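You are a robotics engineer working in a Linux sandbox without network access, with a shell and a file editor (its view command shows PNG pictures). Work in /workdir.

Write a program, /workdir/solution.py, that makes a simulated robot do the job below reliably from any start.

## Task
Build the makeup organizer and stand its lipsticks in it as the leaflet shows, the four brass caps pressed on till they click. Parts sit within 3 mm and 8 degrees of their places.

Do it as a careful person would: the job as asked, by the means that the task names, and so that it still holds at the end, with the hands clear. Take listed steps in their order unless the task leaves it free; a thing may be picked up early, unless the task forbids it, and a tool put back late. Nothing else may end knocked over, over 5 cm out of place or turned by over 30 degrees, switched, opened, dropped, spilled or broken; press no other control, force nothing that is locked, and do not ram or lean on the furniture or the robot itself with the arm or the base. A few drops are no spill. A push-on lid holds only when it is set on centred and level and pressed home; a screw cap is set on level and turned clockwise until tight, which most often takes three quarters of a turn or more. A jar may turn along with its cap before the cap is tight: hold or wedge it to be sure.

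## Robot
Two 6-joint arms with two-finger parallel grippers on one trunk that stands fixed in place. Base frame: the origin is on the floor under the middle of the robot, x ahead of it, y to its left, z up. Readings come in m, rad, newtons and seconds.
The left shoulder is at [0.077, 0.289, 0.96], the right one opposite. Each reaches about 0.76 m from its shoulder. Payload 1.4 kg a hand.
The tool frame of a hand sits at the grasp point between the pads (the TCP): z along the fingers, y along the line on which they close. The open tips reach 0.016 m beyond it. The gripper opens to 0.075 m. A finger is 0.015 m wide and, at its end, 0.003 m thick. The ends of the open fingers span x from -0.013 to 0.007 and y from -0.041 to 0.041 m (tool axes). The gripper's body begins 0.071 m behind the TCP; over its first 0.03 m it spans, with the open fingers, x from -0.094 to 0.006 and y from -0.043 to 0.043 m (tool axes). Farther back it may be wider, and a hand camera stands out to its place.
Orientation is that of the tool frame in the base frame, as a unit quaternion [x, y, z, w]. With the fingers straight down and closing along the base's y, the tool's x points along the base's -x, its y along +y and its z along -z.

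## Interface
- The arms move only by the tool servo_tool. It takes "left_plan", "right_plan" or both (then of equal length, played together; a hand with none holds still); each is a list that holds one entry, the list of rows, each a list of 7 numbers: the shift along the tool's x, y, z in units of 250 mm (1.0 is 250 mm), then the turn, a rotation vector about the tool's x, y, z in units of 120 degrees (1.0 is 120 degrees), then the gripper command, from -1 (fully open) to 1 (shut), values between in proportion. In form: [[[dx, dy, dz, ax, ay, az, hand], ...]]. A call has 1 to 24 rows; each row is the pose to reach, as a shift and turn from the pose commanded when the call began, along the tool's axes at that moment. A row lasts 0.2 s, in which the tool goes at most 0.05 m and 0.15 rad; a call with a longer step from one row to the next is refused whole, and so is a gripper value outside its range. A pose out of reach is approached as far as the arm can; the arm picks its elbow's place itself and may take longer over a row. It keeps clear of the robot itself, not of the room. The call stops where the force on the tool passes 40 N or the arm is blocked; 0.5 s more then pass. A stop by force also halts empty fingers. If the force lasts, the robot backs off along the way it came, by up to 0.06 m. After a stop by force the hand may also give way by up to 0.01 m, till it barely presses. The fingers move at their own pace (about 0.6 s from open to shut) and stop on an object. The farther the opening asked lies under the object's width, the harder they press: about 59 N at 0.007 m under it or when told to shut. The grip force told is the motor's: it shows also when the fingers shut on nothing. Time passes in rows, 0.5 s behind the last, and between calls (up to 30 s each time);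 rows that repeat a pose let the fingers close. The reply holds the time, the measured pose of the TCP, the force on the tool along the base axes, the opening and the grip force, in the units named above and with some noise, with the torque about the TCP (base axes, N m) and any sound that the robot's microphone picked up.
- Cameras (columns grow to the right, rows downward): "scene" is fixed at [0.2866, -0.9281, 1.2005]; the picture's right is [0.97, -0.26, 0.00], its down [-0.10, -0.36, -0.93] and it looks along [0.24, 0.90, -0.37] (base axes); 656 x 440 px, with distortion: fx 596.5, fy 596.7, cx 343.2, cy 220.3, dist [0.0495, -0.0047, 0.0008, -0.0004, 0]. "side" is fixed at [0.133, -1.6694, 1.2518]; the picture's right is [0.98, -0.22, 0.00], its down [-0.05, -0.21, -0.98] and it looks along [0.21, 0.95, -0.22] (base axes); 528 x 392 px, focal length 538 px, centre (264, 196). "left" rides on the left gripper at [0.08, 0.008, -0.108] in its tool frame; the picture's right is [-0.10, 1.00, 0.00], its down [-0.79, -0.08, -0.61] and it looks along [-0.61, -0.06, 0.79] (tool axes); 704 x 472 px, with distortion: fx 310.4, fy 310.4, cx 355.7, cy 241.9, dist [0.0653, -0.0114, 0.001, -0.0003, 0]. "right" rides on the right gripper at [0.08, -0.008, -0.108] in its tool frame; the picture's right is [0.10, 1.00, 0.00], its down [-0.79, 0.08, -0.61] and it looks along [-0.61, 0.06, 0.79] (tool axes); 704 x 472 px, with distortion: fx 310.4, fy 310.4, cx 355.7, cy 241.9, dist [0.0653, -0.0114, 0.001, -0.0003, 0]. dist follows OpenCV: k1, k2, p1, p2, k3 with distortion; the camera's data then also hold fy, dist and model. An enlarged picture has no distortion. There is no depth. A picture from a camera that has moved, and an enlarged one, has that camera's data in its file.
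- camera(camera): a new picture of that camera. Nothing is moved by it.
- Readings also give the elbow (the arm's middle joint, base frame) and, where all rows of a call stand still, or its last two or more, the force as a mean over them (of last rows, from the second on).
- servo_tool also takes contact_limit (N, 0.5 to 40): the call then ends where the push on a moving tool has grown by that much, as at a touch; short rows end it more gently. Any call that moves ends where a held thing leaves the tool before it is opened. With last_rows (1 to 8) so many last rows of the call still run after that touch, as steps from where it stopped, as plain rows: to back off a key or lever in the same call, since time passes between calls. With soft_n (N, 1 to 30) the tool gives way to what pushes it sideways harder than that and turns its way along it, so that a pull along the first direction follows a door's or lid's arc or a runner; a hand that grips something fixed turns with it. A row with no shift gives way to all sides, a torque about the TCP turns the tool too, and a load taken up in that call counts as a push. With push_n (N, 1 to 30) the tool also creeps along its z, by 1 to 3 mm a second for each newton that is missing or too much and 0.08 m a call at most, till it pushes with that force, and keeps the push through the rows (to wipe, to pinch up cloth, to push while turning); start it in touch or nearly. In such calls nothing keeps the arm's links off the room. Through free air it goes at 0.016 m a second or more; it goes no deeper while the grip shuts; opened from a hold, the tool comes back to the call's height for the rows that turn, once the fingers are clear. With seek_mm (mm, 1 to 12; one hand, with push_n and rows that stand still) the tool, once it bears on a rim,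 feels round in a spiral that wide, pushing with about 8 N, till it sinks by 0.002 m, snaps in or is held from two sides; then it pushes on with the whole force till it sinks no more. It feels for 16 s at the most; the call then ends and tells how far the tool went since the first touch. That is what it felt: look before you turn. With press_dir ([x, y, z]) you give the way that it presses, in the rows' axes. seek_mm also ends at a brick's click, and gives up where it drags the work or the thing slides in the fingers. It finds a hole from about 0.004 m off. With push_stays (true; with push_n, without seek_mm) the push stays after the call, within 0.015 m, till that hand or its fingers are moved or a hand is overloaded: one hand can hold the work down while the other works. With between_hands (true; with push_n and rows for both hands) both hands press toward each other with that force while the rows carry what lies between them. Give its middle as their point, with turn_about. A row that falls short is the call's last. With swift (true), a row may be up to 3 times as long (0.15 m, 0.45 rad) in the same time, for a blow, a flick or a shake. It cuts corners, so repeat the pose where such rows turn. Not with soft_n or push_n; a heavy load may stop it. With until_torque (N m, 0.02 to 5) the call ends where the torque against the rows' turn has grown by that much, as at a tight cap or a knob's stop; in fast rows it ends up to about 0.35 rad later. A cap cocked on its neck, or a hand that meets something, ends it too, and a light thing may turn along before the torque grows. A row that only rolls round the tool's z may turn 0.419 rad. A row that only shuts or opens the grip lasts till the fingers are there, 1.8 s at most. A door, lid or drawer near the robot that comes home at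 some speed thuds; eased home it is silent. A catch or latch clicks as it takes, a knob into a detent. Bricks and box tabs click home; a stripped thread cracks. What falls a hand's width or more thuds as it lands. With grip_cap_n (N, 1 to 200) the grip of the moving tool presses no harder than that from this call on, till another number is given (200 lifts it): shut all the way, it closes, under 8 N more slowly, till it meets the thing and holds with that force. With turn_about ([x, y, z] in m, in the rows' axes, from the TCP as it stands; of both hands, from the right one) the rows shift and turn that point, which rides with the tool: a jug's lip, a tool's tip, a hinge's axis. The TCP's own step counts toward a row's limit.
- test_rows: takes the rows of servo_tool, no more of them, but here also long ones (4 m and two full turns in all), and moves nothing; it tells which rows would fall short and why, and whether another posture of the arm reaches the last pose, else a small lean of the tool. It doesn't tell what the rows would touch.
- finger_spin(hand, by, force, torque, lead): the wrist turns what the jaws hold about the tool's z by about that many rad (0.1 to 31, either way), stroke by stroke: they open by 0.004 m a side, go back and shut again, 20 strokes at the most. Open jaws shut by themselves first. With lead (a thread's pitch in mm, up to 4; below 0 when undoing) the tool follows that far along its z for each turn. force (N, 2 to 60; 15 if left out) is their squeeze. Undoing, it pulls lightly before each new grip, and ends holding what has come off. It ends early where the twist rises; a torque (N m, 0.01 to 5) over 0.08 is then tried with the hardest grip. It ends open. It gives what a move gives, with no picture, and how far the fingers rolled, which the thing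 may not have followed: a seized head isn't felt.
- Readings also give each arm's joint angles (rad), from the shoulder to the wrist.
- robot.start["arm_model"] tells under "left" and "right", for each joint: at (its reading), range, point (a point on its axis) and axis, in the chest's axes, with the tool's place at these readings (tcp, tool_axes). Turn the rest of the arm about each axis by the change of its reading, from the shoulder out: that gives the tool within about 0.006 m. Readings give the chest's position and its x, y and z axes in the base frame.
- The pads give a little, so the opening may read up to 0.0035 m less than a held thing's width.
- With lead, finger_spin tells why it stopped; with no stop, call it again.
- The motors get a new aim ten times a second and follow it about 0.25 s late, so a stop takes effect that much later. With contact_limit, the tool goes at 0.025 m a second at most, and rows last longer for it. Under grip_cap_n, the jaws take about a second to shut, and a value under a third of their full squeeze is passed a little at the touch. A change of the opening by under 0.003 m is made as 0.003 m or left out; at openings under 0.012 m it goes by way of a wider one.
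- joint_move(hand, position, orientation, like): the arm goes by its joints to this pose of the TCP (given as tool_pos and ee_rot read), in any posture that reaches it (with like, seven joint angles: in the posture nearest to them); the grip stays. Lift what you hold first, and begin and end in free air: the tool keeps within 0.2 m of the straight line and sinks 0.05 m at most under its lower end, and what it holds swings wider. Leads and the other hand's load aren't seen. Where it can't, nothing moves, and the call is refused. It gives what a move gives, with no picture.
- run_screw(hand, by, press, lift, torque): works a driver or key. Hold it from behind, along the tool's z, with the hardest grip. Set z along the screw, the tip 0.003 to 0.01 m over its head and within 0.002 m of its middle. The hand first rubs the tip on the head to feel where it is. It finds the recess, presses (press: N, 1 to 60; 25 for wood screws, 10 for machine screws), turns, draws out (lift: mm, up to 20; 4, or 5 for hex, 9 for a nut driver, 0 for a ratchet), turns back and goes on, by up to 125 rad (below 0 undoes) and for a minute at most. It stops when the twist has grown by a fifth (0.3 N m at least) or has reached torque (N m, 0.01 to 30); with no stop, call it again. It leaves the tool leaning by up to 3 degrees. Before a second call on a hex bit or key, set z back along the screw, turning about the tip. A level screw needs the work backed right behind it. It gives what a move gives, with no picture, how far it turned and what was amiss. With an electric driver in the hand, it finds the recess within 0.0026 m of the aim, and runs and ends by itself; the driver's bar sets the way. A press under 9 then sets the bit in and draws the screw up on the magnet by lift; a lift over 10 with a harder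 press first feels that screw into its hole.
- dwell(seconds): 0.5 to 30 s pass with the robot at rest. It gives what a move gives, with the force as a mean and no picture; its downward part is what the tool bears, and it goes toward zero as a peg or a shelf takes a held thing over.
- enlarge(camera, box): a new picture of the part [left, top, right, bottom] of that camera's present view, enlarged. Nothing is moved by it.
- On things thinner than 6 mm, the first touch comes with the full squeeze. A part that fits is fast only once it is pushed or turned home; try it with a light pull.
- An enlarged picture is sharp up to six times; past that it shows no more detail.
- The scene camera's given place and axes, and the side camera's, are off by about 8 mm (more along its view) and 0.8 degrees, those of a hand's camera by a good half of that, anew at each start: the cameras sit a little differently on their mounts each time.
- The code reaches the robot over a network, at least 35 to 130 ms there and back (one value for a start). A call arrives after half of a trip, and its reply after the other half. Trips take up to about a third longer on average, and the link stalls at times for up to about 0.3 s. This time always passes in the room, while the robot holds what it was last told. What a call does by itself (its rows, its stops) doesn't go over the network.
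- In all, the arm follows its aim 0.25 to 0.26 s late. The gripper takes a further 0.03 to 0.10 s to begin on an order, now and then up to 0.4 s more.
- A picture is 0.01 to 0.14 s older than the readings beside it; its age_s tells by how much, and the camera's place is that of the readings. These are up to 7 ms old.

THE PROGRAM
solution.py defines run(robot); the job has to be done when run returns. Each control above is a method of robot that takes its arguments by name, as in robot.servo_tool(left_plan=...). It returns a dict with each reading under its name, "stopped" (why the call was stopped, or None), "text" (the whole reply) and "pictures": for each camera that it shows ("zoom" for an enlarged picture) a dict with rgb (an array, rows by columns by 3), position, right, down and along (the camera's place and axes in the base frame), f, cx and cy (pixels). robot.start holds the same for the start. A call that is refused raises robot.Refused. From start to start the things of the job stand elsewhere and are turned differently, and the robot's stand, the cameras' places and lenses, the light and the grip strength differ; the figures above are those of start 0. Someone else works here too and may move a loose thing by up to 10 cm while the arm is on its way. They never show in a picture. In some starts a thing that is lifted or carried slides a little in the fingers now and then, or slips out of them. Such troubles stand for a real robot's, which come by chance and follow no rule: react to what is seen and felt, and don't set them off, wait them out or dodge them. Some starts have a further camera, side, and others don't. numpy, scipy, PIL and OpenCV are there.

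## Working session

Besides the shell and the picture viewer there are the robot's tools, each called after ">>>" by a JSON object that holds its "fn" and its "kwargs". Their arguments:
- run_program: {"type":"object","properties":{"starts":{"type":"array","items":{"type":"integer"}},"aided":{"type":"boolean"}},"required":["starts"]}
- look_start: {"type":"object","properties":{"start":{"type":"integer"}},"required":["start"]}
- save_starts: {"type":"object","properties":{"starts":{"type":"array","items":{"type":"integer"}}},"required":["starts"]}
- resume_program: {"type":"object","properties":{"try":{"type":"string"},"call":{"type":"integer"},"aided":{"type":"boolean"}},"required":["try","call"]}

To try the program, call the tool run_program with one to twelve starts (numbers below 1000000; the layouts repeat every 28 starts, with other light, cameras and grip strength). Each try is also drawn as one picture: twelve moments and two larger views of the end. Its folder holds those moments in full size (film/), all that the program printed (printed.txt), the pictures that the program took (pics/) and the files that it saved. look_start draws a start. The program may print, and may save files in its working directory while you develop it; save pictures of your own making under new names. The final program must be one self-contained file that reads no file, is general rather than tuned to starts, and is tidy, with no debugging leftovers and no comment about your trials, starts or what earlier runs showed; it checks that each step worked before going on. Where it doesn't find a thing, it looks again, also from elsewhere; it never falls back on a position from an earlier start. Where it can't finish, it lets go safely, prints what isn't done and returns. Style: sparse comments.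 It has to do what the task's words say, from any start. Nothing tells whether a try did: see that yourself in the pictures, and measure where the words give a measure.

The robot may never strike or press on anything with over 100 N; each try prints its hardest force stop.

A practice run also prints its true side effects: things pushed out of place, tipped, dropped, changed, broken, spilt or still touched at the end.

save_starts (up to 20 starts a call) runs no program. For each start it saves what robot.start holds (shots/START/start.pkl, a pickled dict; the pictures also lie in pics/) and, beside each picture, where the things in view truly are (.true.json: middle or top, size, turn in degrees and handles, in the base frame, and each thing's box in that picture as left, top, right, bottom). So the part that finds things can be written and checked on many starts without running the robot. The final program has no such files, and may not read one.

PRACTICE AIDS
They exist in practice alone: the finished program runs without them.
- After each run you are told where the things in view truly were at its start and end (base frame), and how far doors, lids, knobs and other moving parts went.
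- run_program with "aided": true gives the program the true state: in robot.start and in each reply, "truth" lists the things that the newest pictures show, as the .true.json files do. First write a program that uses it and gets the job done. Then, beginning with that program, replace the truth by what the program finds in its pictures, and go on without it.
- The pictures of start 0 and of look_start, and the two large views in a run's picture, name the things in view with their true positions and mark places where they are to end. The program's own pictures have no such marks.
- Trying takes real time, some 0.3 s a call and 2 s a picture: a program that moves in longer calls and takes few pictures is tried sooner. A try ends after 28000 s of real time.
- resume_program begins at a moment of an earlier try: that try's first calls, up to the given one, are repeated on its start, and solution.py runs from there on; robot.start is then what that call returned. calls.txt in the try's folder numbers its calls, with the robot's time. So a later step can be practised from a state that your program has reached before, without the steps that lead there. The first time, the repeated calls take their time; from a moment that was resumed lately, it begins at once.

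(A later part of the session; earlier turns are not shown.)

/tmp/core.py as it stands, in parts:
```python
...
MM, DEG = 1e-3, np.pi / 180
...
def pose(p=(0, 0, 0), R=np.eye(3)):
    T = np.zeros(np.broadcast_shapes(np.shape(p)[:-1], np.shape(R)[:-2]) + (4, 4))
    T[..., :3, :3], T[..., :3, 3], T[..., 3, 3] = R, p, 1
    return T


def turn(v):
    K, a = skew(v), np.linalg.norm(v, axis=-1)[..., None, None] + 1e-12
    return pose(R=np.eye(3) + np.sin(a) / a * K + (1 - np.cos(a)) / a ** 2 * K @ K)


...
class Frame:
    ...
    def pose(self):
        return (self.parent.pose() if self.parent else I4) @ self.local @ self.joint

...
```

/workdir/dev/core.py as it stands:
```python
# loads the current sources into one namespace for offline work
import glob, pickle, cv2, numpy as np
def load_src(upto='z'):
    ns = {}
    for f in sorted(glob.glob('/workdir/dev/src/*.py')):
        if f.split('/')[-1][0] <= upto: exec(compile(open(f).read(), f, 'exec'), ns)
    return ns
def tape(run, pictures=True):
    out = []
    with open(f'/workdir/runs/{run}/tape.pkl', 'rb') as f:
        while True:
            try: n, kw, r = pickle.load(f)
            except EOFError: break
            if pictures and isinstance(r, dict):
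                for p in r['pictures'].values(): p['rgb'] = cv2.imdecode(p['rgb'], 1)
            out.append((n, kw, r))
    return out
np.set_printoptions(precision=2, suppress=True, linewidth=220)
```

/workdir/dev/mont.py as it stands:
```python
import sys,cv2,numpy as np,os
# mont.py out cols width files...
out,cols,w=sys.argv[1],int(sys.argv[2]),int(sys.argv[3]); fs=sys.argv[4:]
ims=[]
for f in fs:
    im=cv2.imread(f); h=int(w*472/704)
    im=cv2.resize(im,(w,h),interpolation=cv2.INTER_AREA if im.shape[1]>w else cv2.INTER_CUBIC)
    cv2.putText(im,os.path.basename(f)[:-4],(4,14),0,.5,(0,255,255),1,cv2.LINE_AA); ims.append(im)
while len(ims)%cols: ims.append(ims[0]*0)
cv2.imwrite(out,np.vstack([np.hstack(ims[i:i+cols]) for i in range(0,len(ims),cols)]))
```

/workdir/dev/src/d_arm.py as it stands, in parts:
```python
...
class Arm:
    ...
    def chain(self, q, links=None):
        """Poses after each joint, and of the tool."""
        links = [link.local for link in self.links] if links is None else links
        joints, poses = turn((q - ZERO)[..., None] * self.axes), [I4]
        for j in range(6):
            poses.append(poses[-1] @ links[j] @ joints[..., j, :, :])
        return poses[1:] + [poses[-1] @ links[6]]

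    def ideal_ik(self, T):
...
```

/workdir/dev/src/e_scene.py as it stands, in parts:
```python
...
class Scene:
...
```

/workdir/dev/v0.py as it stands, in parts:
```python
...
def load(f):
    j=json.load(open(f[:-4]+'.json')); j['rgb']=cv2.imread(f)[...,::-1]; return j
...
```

```bash
cd /workdir; cat > /tmp/an2.py <<'E'
import sys; sys.path.insert(0,'/workdir/dev')
from core import *
globals().update(load_src())
np.set_printoptions(precision=4)
tp=tape('009_start1',False)
for n,kw,r in tp[24:36]:
    if 'left_tool_pos' in r: print(n,r['left_tool_pos'],r['left_ee_rot'],r['left_joint angles'],r['left_elbow'],r['left_force'],r['left_finger_gap'])
print(tp[30][2]['text'])
print(tp[23][2]['text'], tp[23][2].keys())
print({k:v for k,v in tp[22][2]['pictures']['right'].items() if k!='rgb'})
E
python /tmp/an2.py
```

```text
servo_tool [0.3259, 0.46, 0.9799] [-0.089, 0.996, -0.001, -0.005] [-0.496, 0.316, 0.0, 1.459, 1.375, 1.574, -0.318] [0.1499, 0.3492, 1.2112] [3.4, 1.1, 1.5] 0.0
servo_tool [0.3258, 0.4601, 0.9799] [-0.089, 0.996, -0.001, -0.005] [-0.496, 0.316, 0.0, 1.459, 1.375, 1.574, -0.318] [0.1499, 0.3492, 1.2112] [2.8, 1.3, 1.1] 0.0
servo_tool [0.3258, 0.46, 0.9799] [-0.089, 0.996, -0.001, -0.005] [-0.496, 0.316, 0.0, 1.461, 1.375, 1.574, -0.318] [0.1499, 0.3492, 1.2112] [2.9, 1.0, -0.8] 0.0
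dwell [0.3257, 0.46, 0.9799] [-0.089, 0.996, -0.001, -0.005] [-0.496, 0.316, 0.0, 1.461, 1.375, 1.574, -0.318] [0.1499, 0.3492, 1.2112] [4.7, 1.6, 0.7] 0.0
servo_tool [0.3257, 0.46, 0.9799] [-0.089, 0.996, -0.001, -0.005] [-0.496, 0.316, 0.0, 1.461, 1.375, 1.574, -0.318] [0.1499, 0.3492, 1.2112] [2.6, 1.5, 1.0] 0.0
servo_tool [0.3256, 0.4601, 0.9799] [-0.09, 0.996, -0.001, -0.005] [-0.497, 0.316, 0.0, 1.461, 1.375, 1.574, -0.318] [0.1499, 0.3492, 1.2112] [2.8, 0.9, 0.3] 0.0
servo_tool [0.3256, 0.4601, 0.9799] [-0.09, 0.996, -0.001, -0.005] [-0.497, 0.316, 0.0, 1.461, 1.375, 1.574, -0.318] [0.1499, 0.3492, 1.2112] [3.7, 2.3, 0.3] 0.0
servo_tool [0.3256, 0.4601, 0.9799] [-0.09, 0.996, -0.001, -0.005] [-0.497, 0.316, 0.0, 1.461, 1.375, 1.574, -0.318] [0.1499, 0.3492, 1.2112] [3.1, 0.4, 0.1] 0.0
servo_tool [0.3256, 0.4601, 0.98] [-0.09, 0.996, -0.001, -0.005] [-0.497, 0.316, 0.0, 1.461, 1.375, 1.574, -0.318] [0.1499, 0.3492, 1.2112] [3.3, 1.6, 1.1] 0.0
servo_tool [0.3255, 0.4601, 0.98] [-0.09, 0.996, -0.001, -0.005] [-0.497, 0.316, 0.0, 1.461, 1.375, 1.574, -0.318] [0.1499, 0.3492, 1.2112] [2.6, 1.4, 0.5] 0.0
servo_tool [0.3255, 0.4601, 0.98] [-0.09, 0.996, -0.001, -0.005] [-0.497, 0.316, 0.0, 1.461, 1.375, 1.574, -0.318] [0.1499, 0.3492, 1.2112] [2.9, 1.8, 1.1] 0.0
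dwell [0.3255, 0.4601, 0.98] [-0.09, 0.996, -0.001, -0.005] [-0.497, 0.316, 0.0, 1.461, 1.375, 1.574, -0.318] [0.1499, 0.3492, 1.2112] [3.8, 1.1, -0.3] 0.0
time_s: 41.5
left_tool_pos: [0.3256, 0.4601, 0.9799]
left_ee_rot: [-0.09, 0.996, -0.001, -0.005]
left_force: [3.7, 2.3, 0.3]
left_mean force: [2.97, 1.08, 1.03]
left_moment: [-0.03, 0.0, 0.05]
left_finger_gap: 0.0
left_grasp_force: 36.5
left_joint angles: [-0.497, 0.316, 0.0, 1.461, 1.375, 1.574, -0.318]
left_elbow: [0.1499, 0.3492, 1.2112]
right_tool_pos: [0.4973, -0.1702, 0.9302]
right_ee_rot: [-0.195, 0.949, 0.053, 0.24]
right_force: [-3.4, -1.6, -1.6]
right_mean force: [-4.68, -1.95, -0.98]
right_moment: [-0.08, 0.06, -0.01]
right_finger_gap: 0.0
right_grasp_force: 39.0
right_joint angles: [0.274, 0.436, 0.0, 1.522, 0.691, 1.501, -0.113]
right_elbow: [0.1871, -0.2641, 1.199]
right joints allow a turn about the tool's z of: [2.269, -1.92]
chest position: [-0.0001, 0.0, 0.9601]
chest axes: [[1.0, 0.0, 0.0], [0.0, 1.0, 0.0], [0.0, 0.0, 1.0]]
time_s: 31.1
left_tool_pos: [0.3259, 0.46, 0.9799]
left_ee_rot: [-0.089, 0.996, -0.001, -0.005]
left_force: [4.0, 1.6, 0.8]
left_mean force: [3.55, 1.53, 1.11]
left_moment: [-0.01, 0.04, 0.02]
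left_finger_gap: 0.0
left_grasp_force: 36.9
left_joint angles: [-0.496, 0.316, 0.0, 1.459, 1.375, 1.574, -0.318]
left_elbow: [0.1499, 0.3492, 1.2112]
right_tool_pos: [0.5286, -0.0165, 0.9334]
right_ee_rot: [0.035, 0.941, -0.014, 0.336]
right_force: [2.5, 2.3, 0.4]
right_mean force: [2.26, 1.94, -0.9]
right_moment: [0.06, 0.01, -0.01]
right_finger_gap: 0.0
right_grasp_force: 39.1
right_joint angles: [0.628, 0.752, 0.0, 1.058, 0.777, 1.995, 0.581]
right_elbow: [0.222, -0.182, 1.153]
right joints allow a turn about the tool's z of: [1.396, -2.618]
chest position: [-0.0001, 0.0, 0.9601]
chest axes: [[1.0, 0.0, 0.0], [0.0, 1.0, 0.0], [0.0, 0.0, 1.0]] dict_keys(['stopped', 'text', 'time_s', 'left_tool_pos', 'left_ee_rot', 'left_force', 'left_mean force', 'left_moment', 'left_finger_gap', 'left_grasp_force', 'left_joint angles', 'left_elbow', 'right_tool_pos', 'right_ee_rot', 'right_force', 'right_mean force', 'right_moment', 'right_finger_gap', 'right_grasp_force', 'right_joint angles', 'right_elbow', "right joints allow a turn about the tool's z of", 'chest position', 'chest axes', 'pictures'])Traceback (most recent call last):
  File "/tmp/an2.py", line 10, in <module>
    print({k:v for k,v in tp[22][2]['pictures']['right'].items() if k!='rgb'})
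                          ~~~~~~~~~~~~~~~~~~~~~^^^^^^^^^
KeyError: 'right'
```

```bash
cd /workdir; cat > /tmp/an.py <<'E'
import sys; sys.path.insert(0,'/workdir/dev')
from core import *
globals().update(load_src())
from scipy.optimize import least_squares
def lsq(a,r):
    q0=np.array(r[a.name+'_joint angles'])[[0,1,3,4,5,6]]; Rm=Rotation.from_quat(r[a.name+'_ee_rot']).as_matrix()
    def f(q):
        P=a.chain(q,a.nominal)
        return np.r_[(P[6][:3,3]-r[a.name+'_tool_pos'])/.05e-3,(P[2][:3,3]-r[a.name+'_elbow'])/.05e-3,Rotation.from_matrix(Rm.T@P[6][:3,:3]).as_rotvec()/.6e-3,(q-q0)/.6e-3]
    s=least_squares(f,q0,method='lm'); return s.x,s.fun
D=[];F=[]
for s in (1,4,6,7,11,12,20,21):
    tp=tape(f'009_start{s}',False)
    class R: start=tape(f'009_start{s}')[0][2]
    S=Scene(R); cmd={}; cur={a.name:a.reading for a in S.arms}
    for n,kw,r in tp[1:]:
        if n=='camera' or not isinstance(r,dict): continue
        before=dict(cur)
        for a in S.arms: cur[a.name],f=lsq(a,r); F.append(f)
        if n=='joint_move':
            cmd[kw['hand']]=pose(kw['position'],Rotation.from_quat(kw['orientation']).as_matrix())
        if n=='servo_tool':
            for a in S.arms:
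                if a.name+'_plan' in kw:
                    rows=np.array(kw[a.name+'_plan'][0]); row=rows[-1]; c0=a.ideal_ik(cmd[a.name])[0]
                    path=np.array([a.ideal_ik(cmd[a.name]@pose(x[:3]*.25)@turn(x[3:6]*120*DEG))[0] for x in rows])
                    cmd[a.name]=cmd[a.name]@pose(row[:3]*.25)@turn(row[3:6]*120*DEG)
                    D.append(dict(s=s,arm=a.name,c0=c0,c1=path[-1],q0=before[a.name],q1=cur[a.name],path=path,force=r[a.name+'_force'],t=r['time_s'],raw=np.array(r[a.name+'_joint angles'])[[0,1,3,4,5,6]]))
pickle.dump(D,open('/tmp/D.pkl','wb'))
F=np.array(F); print('mean',F.mean(0)); print('std',F.std(0))
for j in range(6):
    print('J',j+1)
    for name,sel in (('big',lambda d:abs(d['q1']-d['q0'])[j]>.05),('mid',lambda d:.012<abs(d['q1']-d['q0'])[j]<.05),('small',lambda d:.002<abs(d['q1']-d['q0'])[j]<.012)):
        for sg in (1,-1):
            x=np.array([(d['c1']-d['q1'])[j]*1e3 for d in D if d['arm']=='right' and sel(d) and np.sign((d['q1']-d['q0'])[j])==sg])
            if len(x): print('  %5s %2d n=%3d  mean %.1f sd %.1f'%(name,sg,len(x),x.mean(),x.std()),np.percentile(x,[5,50,95]).round(1),end='')
        print()
E
python /tmp/an.py
```

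```text
mean [-0.02  0.12 -0.06  0.14 -0.62 -0.29  0.13  0.05 -0.08 -0.19  0.09 -0.04  0.15  0.06  0.09]
std [1.15 1.2  1.04 3.51 4.64 5.69 1.53 1.68 0.94 1.15 1.58 1.8  1.55 1.48 0.79]
J 1
    big  1 n= 24  mean 3.3 sd 1.9 [1.3 2.7 6.2]    big -1 n= 48  mean -4.9 sd 2.3 [-8.1 -4.9 -1.6]
    mid -1 n=  1  mean -3.6 sd 0.0 [-3.6 -3.6 -3.6]
  small  1 n= 71  mean 3.2 sd 1.6 [0.5 3.3 5.8]  small -1 n= 84  mean -4.5 sd 1.8 [-7.4 -4.5 -1.5]
J 2
    big  1 n= 32  mean 12.7 sd 6.8 [ 2.9 11.7 25.3]    big -1 n= 24  mean -14.5 sd 4.8 [-23.  -13.6  -8.4]
    mid  1 n= 20  mean 10.1 sd 3.1 [ 5.4 10.5 15. ]    mid -1 n=  4  mean -14.3 sd 8.0 [-25.6 -10.6  -8.3]
  small  1 n= 85  mean 10.9 sd 3.1 [ 6.2 11.4 15.3]  small -1 n= 43  mean -13.2 sd 7.5 [-20.4 -14.2   6.3]
J 3
    big  1 n= 64  mean 6.8 sd 7.0 [-3.7  6.6 17.7]    big -1 n= 41  mean -8.7 sd 11.5 [-29.2  -7.3   8.6]
    mid  1 n= 49  mean 5.2 sd 5.8 [-2.8  5.  13.4]    mid -1 n= 26  mean -8.9 sd 4.1 [-17.   -7.8  -4.2]
  small  1 n= 50  mean 6.9 sd 5.0 [-0.9  6.4 16.1]  small -1 n= 53  mean -10.4 sd 5.2 [-18.9 -10.1  -2.1]
J 4
    big  1 n= 31  mean 7.3 sd 5.0 [-1.4  7.4 15.2]    big -1 n= 57  mean -8.1 sd 5.4 [-17.5  -7.7   0.8]
    mid  1 n= 36  mean 3.5 sd 4.8 [-2.7  3.4 11.8]    mid -1 n= 56  mean -5.1 sd 5.9 [-15.5  -4.    3.6]
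  small  1 n= 45  mean 5.2 sd 4.4 [-1.9  5.7 12.2]  small -1 n= 57  mean -6.4 sd 3.7 [-12.8  -6.3  -1. ]
J 5
    big  1 n= 18  mean 7.9 sd 3.7 [ 3.1  8.3 13.4]    big -1 n= 32  mean -7.5 sd 2.9 [-12.4  -7.4  -2.8]
    mid  1 n= 40  mean 4.6 sd 2.5 [0.9 4.9 8.4]    mid -1 n= 32  mean -3.3 sd 3.7 [-8.9 -3.8  3.5]
  small  1 n= 84  mean 6.8 sd 2.6 [ 3.1  6.5 11. ]  small -1 n= 93  mean -6.4 sd 2.6 [-10.8  -6.6  -2.4]
J 6
    big  1 n= 24  mean 6.5 sd 3.0 [ 2.9  6.3 11. ]    big -1 n= 48  mean -7.1 sd 3.0 [-11.5  -7.2  -2.2]
    mid  1 n=  6  mean 3.2 sd 1.6 [1.2 3.2 5.5]    mid -1 n=  8  mean -2.4 sd 1.5 [-4.5 -2.7 -0.7]
  small  1 n= 93  mean 5.6 sd 2.1 [2.2 5.8 8.5]  small -1 n=110  mean -5.2 sd 2.2 [-8.9 -5.  -1.6]
```

```bash
cd /workdir; cat > /tmp/an3.py <<'E'
import sys; sys.path.insert(0,'/workdir/dev')
from core import *
D=pickle.load(open('/tmp/D.pkl','rb'))
for key in ('raw','q1'):
  print(key)
  for j in range(6):
    out=[];res=[]
    for s in (1,4,6,7,11,12,20,21):
        d=[x for x in D if x['s']==s and x['arm']=='right'][4:]
        A=[];b=[]
        for k,x in enumerate(d):
            dq=(x['q1']-x['q0'])[j]
            if k%7 and abs(dq)>.002 and np.sign(dq)==np.sign((x['c1']-x['c0'])[j]):
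                A.append([np.sign(dq),1]); b.append((x['c1']-x[key])[j]*1e3)
        A=np.array(A);b=np.array(b); c=np.linalg.lstsq(A,b,rcond=None)[0]; out.append(c); res.append((b-A@c).std())
    out=np.array(out); print('J',j+1,'band',out[:,0].round(1),'off',out[:,1].round(1),'res',np.round(res,1))
d=[x for x in D if x['s']==6 and x['arm']=='right'][4:]
for x in d: print(len(x['path']),'dq',((x['q1']-x['q0'])*1e3).round(0),'dc',((x['c1']-x['c0'])*1e3).round(0),'lag',((x['c1']-x['raw'])*1e3).round(0))
E
python /tmp/an3.py
```

```text
raw
J 1 band [4.3 4.1 3.3 3.9 4.5 3.3 4.3 3.8] off [-0.6 -1.1  0.5 -2.1  0.2 -0.1 -0.6 -0.3] res [1.1 1.2 1.7 2.  2.1 1.4 1.1 1.2]
J 2 band [12.6 14.  13.7 15.4 13.9 12.3 13.8 13.1] off [-1.6 -2.5 -2.4 -3.4 -3.3 -2.2 -0.5 -1.5] res [2.6 2.4 2.4 4.1 2.8 2.2 3.2 2.4]
J 3 band [ 7.8  9.1  7.4  8.8  8.  10.  10.1  9.2] off [-2.1 -0.8 -3.1 -2.2  0.6 -2.6 -4.2 -0.2] res [3.4 5.3 4.2 6.3 4.5 6.1 4.7 4.1]
J 4 band [4.8 5.3 4.9 6.5 3.9 4.1 6.4 6.1] off [-0.7 -1.5 -0.4 -0.9 -3.1 -1.  -1.4 -2.3] res [3.6 4.7 4.8 4.5 4.4 4.9 3.6 3.6]
J 5 band [6.2 6.8 6.3 6.5 6.4 6.1 5.6 6.5] off [-0.1  0.9 -0.6 -0.1  1.1  0.7  0.4 -0.2] res [2.8 2.7 2.3 2.1 2.1 2.9 2.4 2.5]
J 6 band [5.5 5.5 5.2 6.3 5.4 4.1 5.5 5.2] off [-0.2  0.5  0.5 -0.8  1.4 -0.4 -0.   0.2] res [1.9 1.6 2.1 2.  2.2 2.1 1.9 2.2]
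q1
J 1 band [4.1 4.2 3.4 3.9 4.7 3.1 4.3 3.8] off [-0.9 -1.   0.4 -2.   0.1 -0.3 -0.4 -0.4] res [1.2 1.4 1.4 1.7 1.9 1.3 1.  1.2]
J 2 band [12.  13.2 13.2 15.1 13.3 12.  14.1 12.6] off [-2.  -2.2 -2.1 -3.2 -3.2 -2.1 -0.8 -1.5] res [2.6 2.5 2.  4.3 3.  2.5 3.1 2.2]
J 3 band [ 7.6  8.7  7.1  8.7  7.8  9.7 10.1  8.8] off [-1.8 -0.5 -3.4 -2.2  0.8 -3.  -4.  -0.2] res [3.7 5.5 3.9 6.3 4.7 6.4 4.7 4.1]
J 4 band [5.  5.1 4.6 6.8 4.1 4.1 6.5 5.9] off [-0.8 -1.7 -0.3 -0.7 -3.2 -0.7 -1.4 -2.6] res [4.1 5.1 4.6 4.5 4.1 4.8 3.5 3.5]
J 5 band [5.9 7.  6.3 6.6 6.3 5.9 5.3 6. ] off [-0.6  0.7 -0.7 -0.2  0.9  0.7  0.1 -0.4] res [2.8 2.8 2.4 2.3 2.  3.2 2.5 3. ]
J 6 band [5.6 5.4 5.2 6.4 5.4 4.1 5.5 5.2] off [-0.1  0.7  0.3 -0.7  1.4 -0.6 -0.1  0.3] res [1.8 1.7 2.2 2.1 2.  2.1 1.9 2.3]
19 dq [1131.  438. -489. -512.  416.  910.] dc [1138.  462. -494. -531.  418.  921.] lag [ 5. 12. -2. -8.  9.  8.]
5 dq [  0.  -1. 108. -86.   0.  -5.] dc [  0. -29. 110. -81.   1. -16.] lag [  5. -16.  -1.  -1.   9.  -3.]
3 dq [  0.  -2. -27.  13.   0.   5.] dc [ -0.  -0. -33.  20.   0.  16.] lag [  5. -16.  -6.   5.  10.   8.]
3 dq [  2.  -2.  17. -13.   5.  -7.] dc [ -0.  -0.  29. -20.   0. -17.] lag [  4. -14.   8.  -3.   6.  -2.]
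3 dq [ -6.   0. -12.  11.  -9.   7.] dc [-13.  29. -25.  19. -21.  17.] lag [-4. 14. -7.  5. -6.  9.]
8 dq [  5.   6.  40. -36.   8.  -5.] dc [ 12.   2.  45. -39.  22. -16.] lag [ 4.  9. -1.  1.  7. -2.]
3 dq [ -6.  -2. -19.  20.  -5.  -0.] dc [-15. -31. -25.  15. -23.  -2.] lag [ -5. -17. -10.  -0. -11.  -2.]
8 dq [-359. -323.  367.   11. -478. -692.] dc [-359. -329.  393.   16. -482. -699.] lag [ -4. -25.  18.   4. -13. -10.]
5 dq [  5.  -3.  90. -77.  -9.  -8.] dc [ 12.  30.  74. -90.  -1.  -5.] lag [  3.   7.   5. -10.  -5.  -5.]
3 dq [  2.   3. -22.  11.  19.   8.] dc [  0.   1. -30.  16.  24.  16.] lag [ 1.  5. -5. -4.  2.  2.]
3 dq [ -7.   0.  15. -18. -16.  -8.] dc [-13.   1.  27. -22. -25. -19.] lag [-5.  7.  7. -9. -9. -7.]
3 dq [ -1.  -0. -10.  12.   7.   3.] dc [ -0.   1. -23.  19.  22.  16.] lag [-5.  8. -5. -2.  7.  5.]
7 dq [  4.   1.  26. -31.   3.   2.] dc [ 13.   4.  38. -35.   0.   0.] lag [ 3. 10.  8. -6.  2.  2.]
3 dq [ -6.   8. -11.   7. -19. -11.] dc [-15.   5. -27.  20. -24. -20.] lag [ -5.  10. -10.   9.  -1.  -6.]
7 dq [-290.   34. -140.   90. -106. -202.] dc [-288.   34. -139.   90. -114. -200.] lag [-3.  9. -8.  8. -9. -5.]
5 dq [  7.   5.  75. -76.  -3.   6.] dc [ 14.   7.  90. -90.  -3.  17.] lag [ 5. 13.  5. -6. -8.  6.]
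3 dq [ 0.  1.  0. -2. -3. -6.] dc [  0.   2. -23.  -0.   0. -16.] lag [  6.  14. -16.  -5.  -6.  -4.]
3 dq [ 1.  2. -5.  4.  9.  7.] dc [ 0.  1. -1. 16. 20. 17.] lag [  6.  12. -13.   8.   6.   6.]
3 dq [ -7.   1.  -3.  -1. -11.  -6.] dc [-12.   0.   0. -15. -23. -18.] lag [-1. 10. -9. -7. -8. -7.]
7 dq [  8.   2.  29. -23.   8.   0.] dc [ 13.   1.  39. -19.  21.  -0.] lag [ 6. 11.  0. -2.  6. -7.]
3 dq [ -6.   2. -16.   7. -10.  -4.] dc [-15.   5. -34.  21. -22.  -2.] lag [ -4.  14. -20.  13.  -7.  -4.]
10 dq [ 557.  143. -343.  242.  427.  767.] dc [ 566.  150. -344.  247.  443.  785.] lag [  7.  19. -20.  17.  10.  12.]
5 dq [  2.  11.  76. -70.   3.   8.] dc [  1.   3. 101. -91.   0.   2.] lag [ 4. 12.  4. -4.  5.  7.]
3 dq [-6. -3.  2. -1. -9. -8.] dc [-13. -31.   3.  -4. -22. -18.] lag [ -4. -18.   7.  -8.  -8.  -4.]
3 dq [-1. -0. -0.  1.  5.  8.] dc [ 0. -1.  1. -1. 21. 16.] lag [ -3. -20.   8.  -9.   9.   6.]
3 dq [ 7. -2.  7. -9.  6. -4.] dc [ 13.  -3.   3.  -1.   0. -17.] lag [  3. -19.   4.  -2.   6.  -8.]
5 dq [ -7.  -5.  12. -10. -11.  -6.] dc [-12.   0.  14. -16. -21.   0.] lag [ -2. -16.   9.  -9.  -6.  -3.]
3 dq [ -1.   2.   1. -10.   8.   4.] dc [ -2.  31. -22.  -3.  21.  15.] lag [ -4.  14. -17.  -2.   9.   9.]
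7 dq [-220. -262.  283.   31.  -94. -129.] dc [-220. -289.  305.   33. -108. -142.] lag [ -4. -13.   7.   2.  -8.  -5.]
5 dq [ -2.  10.  65. -84.   6.  -3.] dc [ -1.  38.  66. -95.  19.  -0.] lag [ -1.  13.  10. -11.   7.  -3.]
3 dq [ 7.  1. 10. -5. -6.  9.] dc [ 13.   0.   3.  -2. -21.  16.] lag [ 5. 13.  2. -7. -8.  5.]
3 dq [ -6.  -2. -10.   9.   7.  -7.] dc [-12. -28. -23.  15.  21. -19.] lag [ -0. -13. -10.  -1.   4.  -7.]
3 dq [ 6.  1.  0. -4. -7. -1.] dc [ 12.   0.  23. -17. -23.  -1.] lag [  5. -13.  10. -13. -10.  -7.]
7 dq [ -7.   4.  27. -31.   2.   4.] dc [-12.  30.  17. -19.  20.  15.] lag [-0. 13.  1. -2.  6.  4.]
3 dq [ -1.   0.  -8.   8. -11. -12.] dc [ -2.   2. -29.  22. -21. -20.] lag [ -3.  13. -18.  13.  -4.  -5.]
```

```bash
cd /workdir; sed -i 's|(P\[2\]\[:3,3\]-r\[a.name+._elbow.\])/.05e-3|(P[2][:3,3]-r[a.name+"_elbow"])/5e-3|' /tmp/an.py; python /tmp/an.py | head -2; python /tmp/an3.py | sed -n 8,14p; python - <<'E'
import sys; sys.path.insert(0,'/workdir/dev')
from core import *
np.set_printoptions(precision=6)
tp=tape('009_start1',False)
print([ (k,v) for n,kw,r in tp if n=='camera' for p in r['pictures'].values() for k,v in p.items() if k!='rgb'][:14])
E
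```

```text
mean [ 0.03 -0.02 -0.   -0.   -0.01 -0.    0.    0.01  0.01 -0.17 -0.01  0.06  0.07  0.04  0.1 ]
std [0.42 0.3  0.29 0.06 0.06 0.06 0.98 1.12 0.72 0.88 1.01 0.86 0.83 0.81 0.79]
q1
J 1 band [4.  4.2 3.7 3.9 4.6 3.3 4.4 4. ] off [-0.7 -0.9  0.7 -2.   0.2 -0.2 -0.6 -0.3] res [1.  1.2 1.3 1.9 1.9 1.3 1.1 1. ]
J 2 band [ 5.7 13.8 15.1 15.3 14.3 11.9 13.8 12.4] off [ 5.7 -2.8 -3.5 -3.3 -3.7 -2.2 -0.8 -1.2] res [2.5 2.1 1.3 4.  2.8 2.3 2.9 2.1]
J 3 band [ 7.7  9.   7.5  9.   8.5 10.1 10.1  9.3] off [-2.1 -0.7 -3.2 -1.8  0.1 -2.8 -4.1 -0. ] res [3.4 5.4 4.2 5.9 5.  6.4 5.  4.2]
J 4 band [4.9 5.1 4.9 6.6 4.7 3.8 6.5 6.1] off [-0.6 -1.5 -0.4 -0.9 -2.7 -1.2 -1.3 -2.3] res [3.8 4.9 4.6 4.4 4.6 4.8 3.6 3.7]
J 5 band [6.1 7.  6.4 6.5 6.4 6.1 5.3 6.5] off [-0.1  1.  -0.5 -0.2  1.1  0.7  0.1 -0.3] res [2.7 2.5 2.2 2.2 1.9 3.  2.3 2.6]
J 6 band [5.6 5.4 5.2 6.3 5.4 4.1 5.5 5.2] off [-0.1  0.7  0.3 -0.8  1.4 -0.6 -0.1  0.3] res [1.8 1.7 2.2 2.2 2.  2.1 1.9 2.3]
[('position', array([0.2527, 0.1594, 1.0877])), ('right', array([ 0.2649,  0.9643, -0.0034])), ('down', array([ 0.7647, -0.2078,  0.6099])), ('along', array([ 0.5874, -0.1641, -0.7924])), ('f', 310.4), ('cx', 355.7), ('cy', 241.9), ('fy', 310.4), ('dist', array([ 0.0653, -0.0114,  0.001 , -0.0003,  0.    ])), ('model', 'radial'), ('age_s', 0.038), ('position', array([0.3977, 0.1766, 1.0534])), ('right', array([0.3484, 0.9366, 0.0381])), ('down', array([ 0.525 , -0.2286,  0.8198]))]
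```

```bash
cd /workdir; python dev/mont.py /tmp/m.png 3 640 runs/009_start1/pics/0{04,07,09,12}_left.png runs/009_start1/pics/0{14,17,19,22}_right.png runs/009_start1/pics/023_scene.png
```

```text
(no output)
```

View /tmp/m.png

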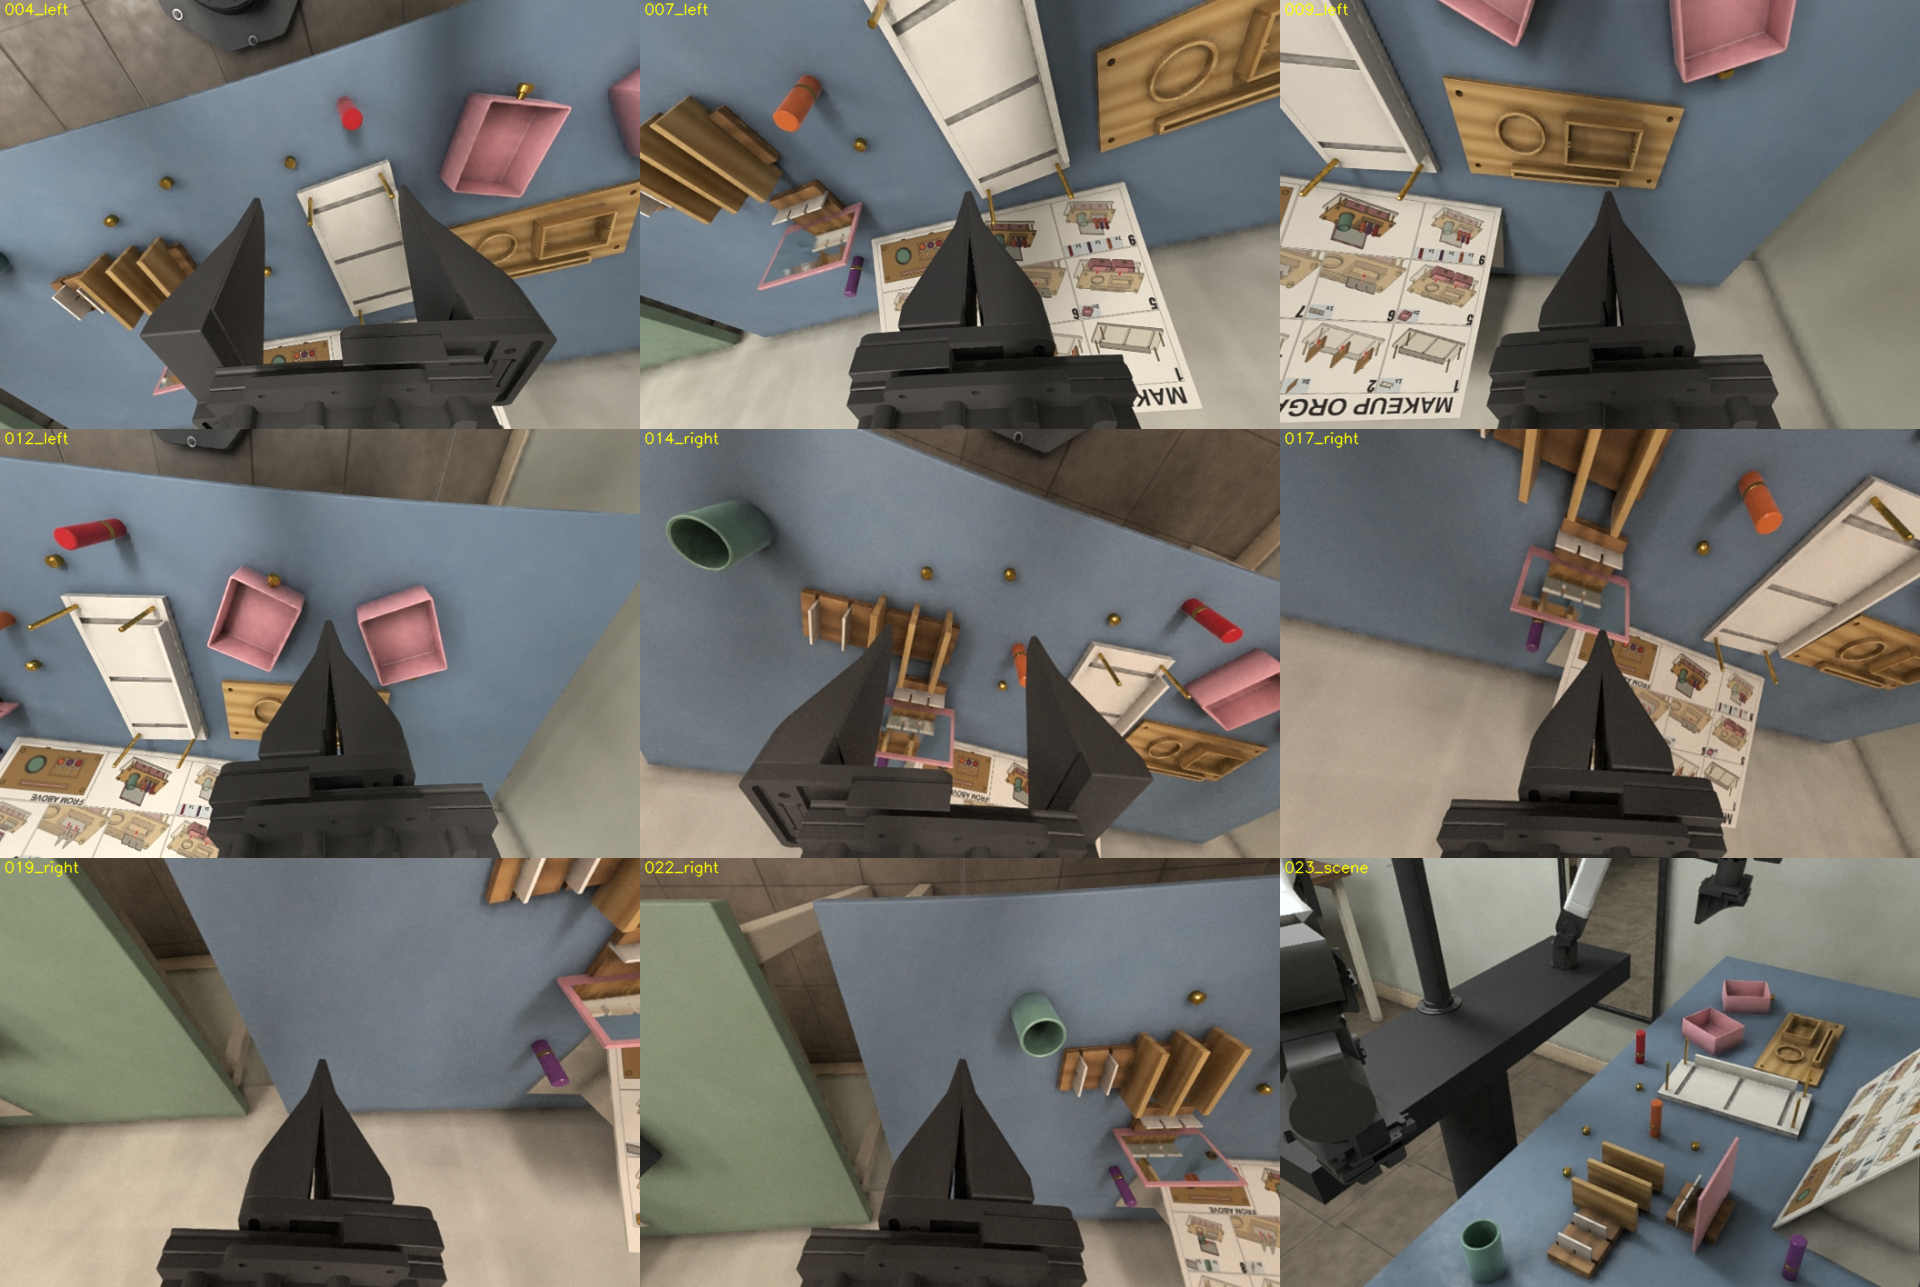

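```bash
cd /workdir; python dev/mont.py /tmp/m.png 6 330 $(for s in $(seq 0 29); do echo shots/$s/pics/000_scene.png; done)
```

```text
(no output)
```

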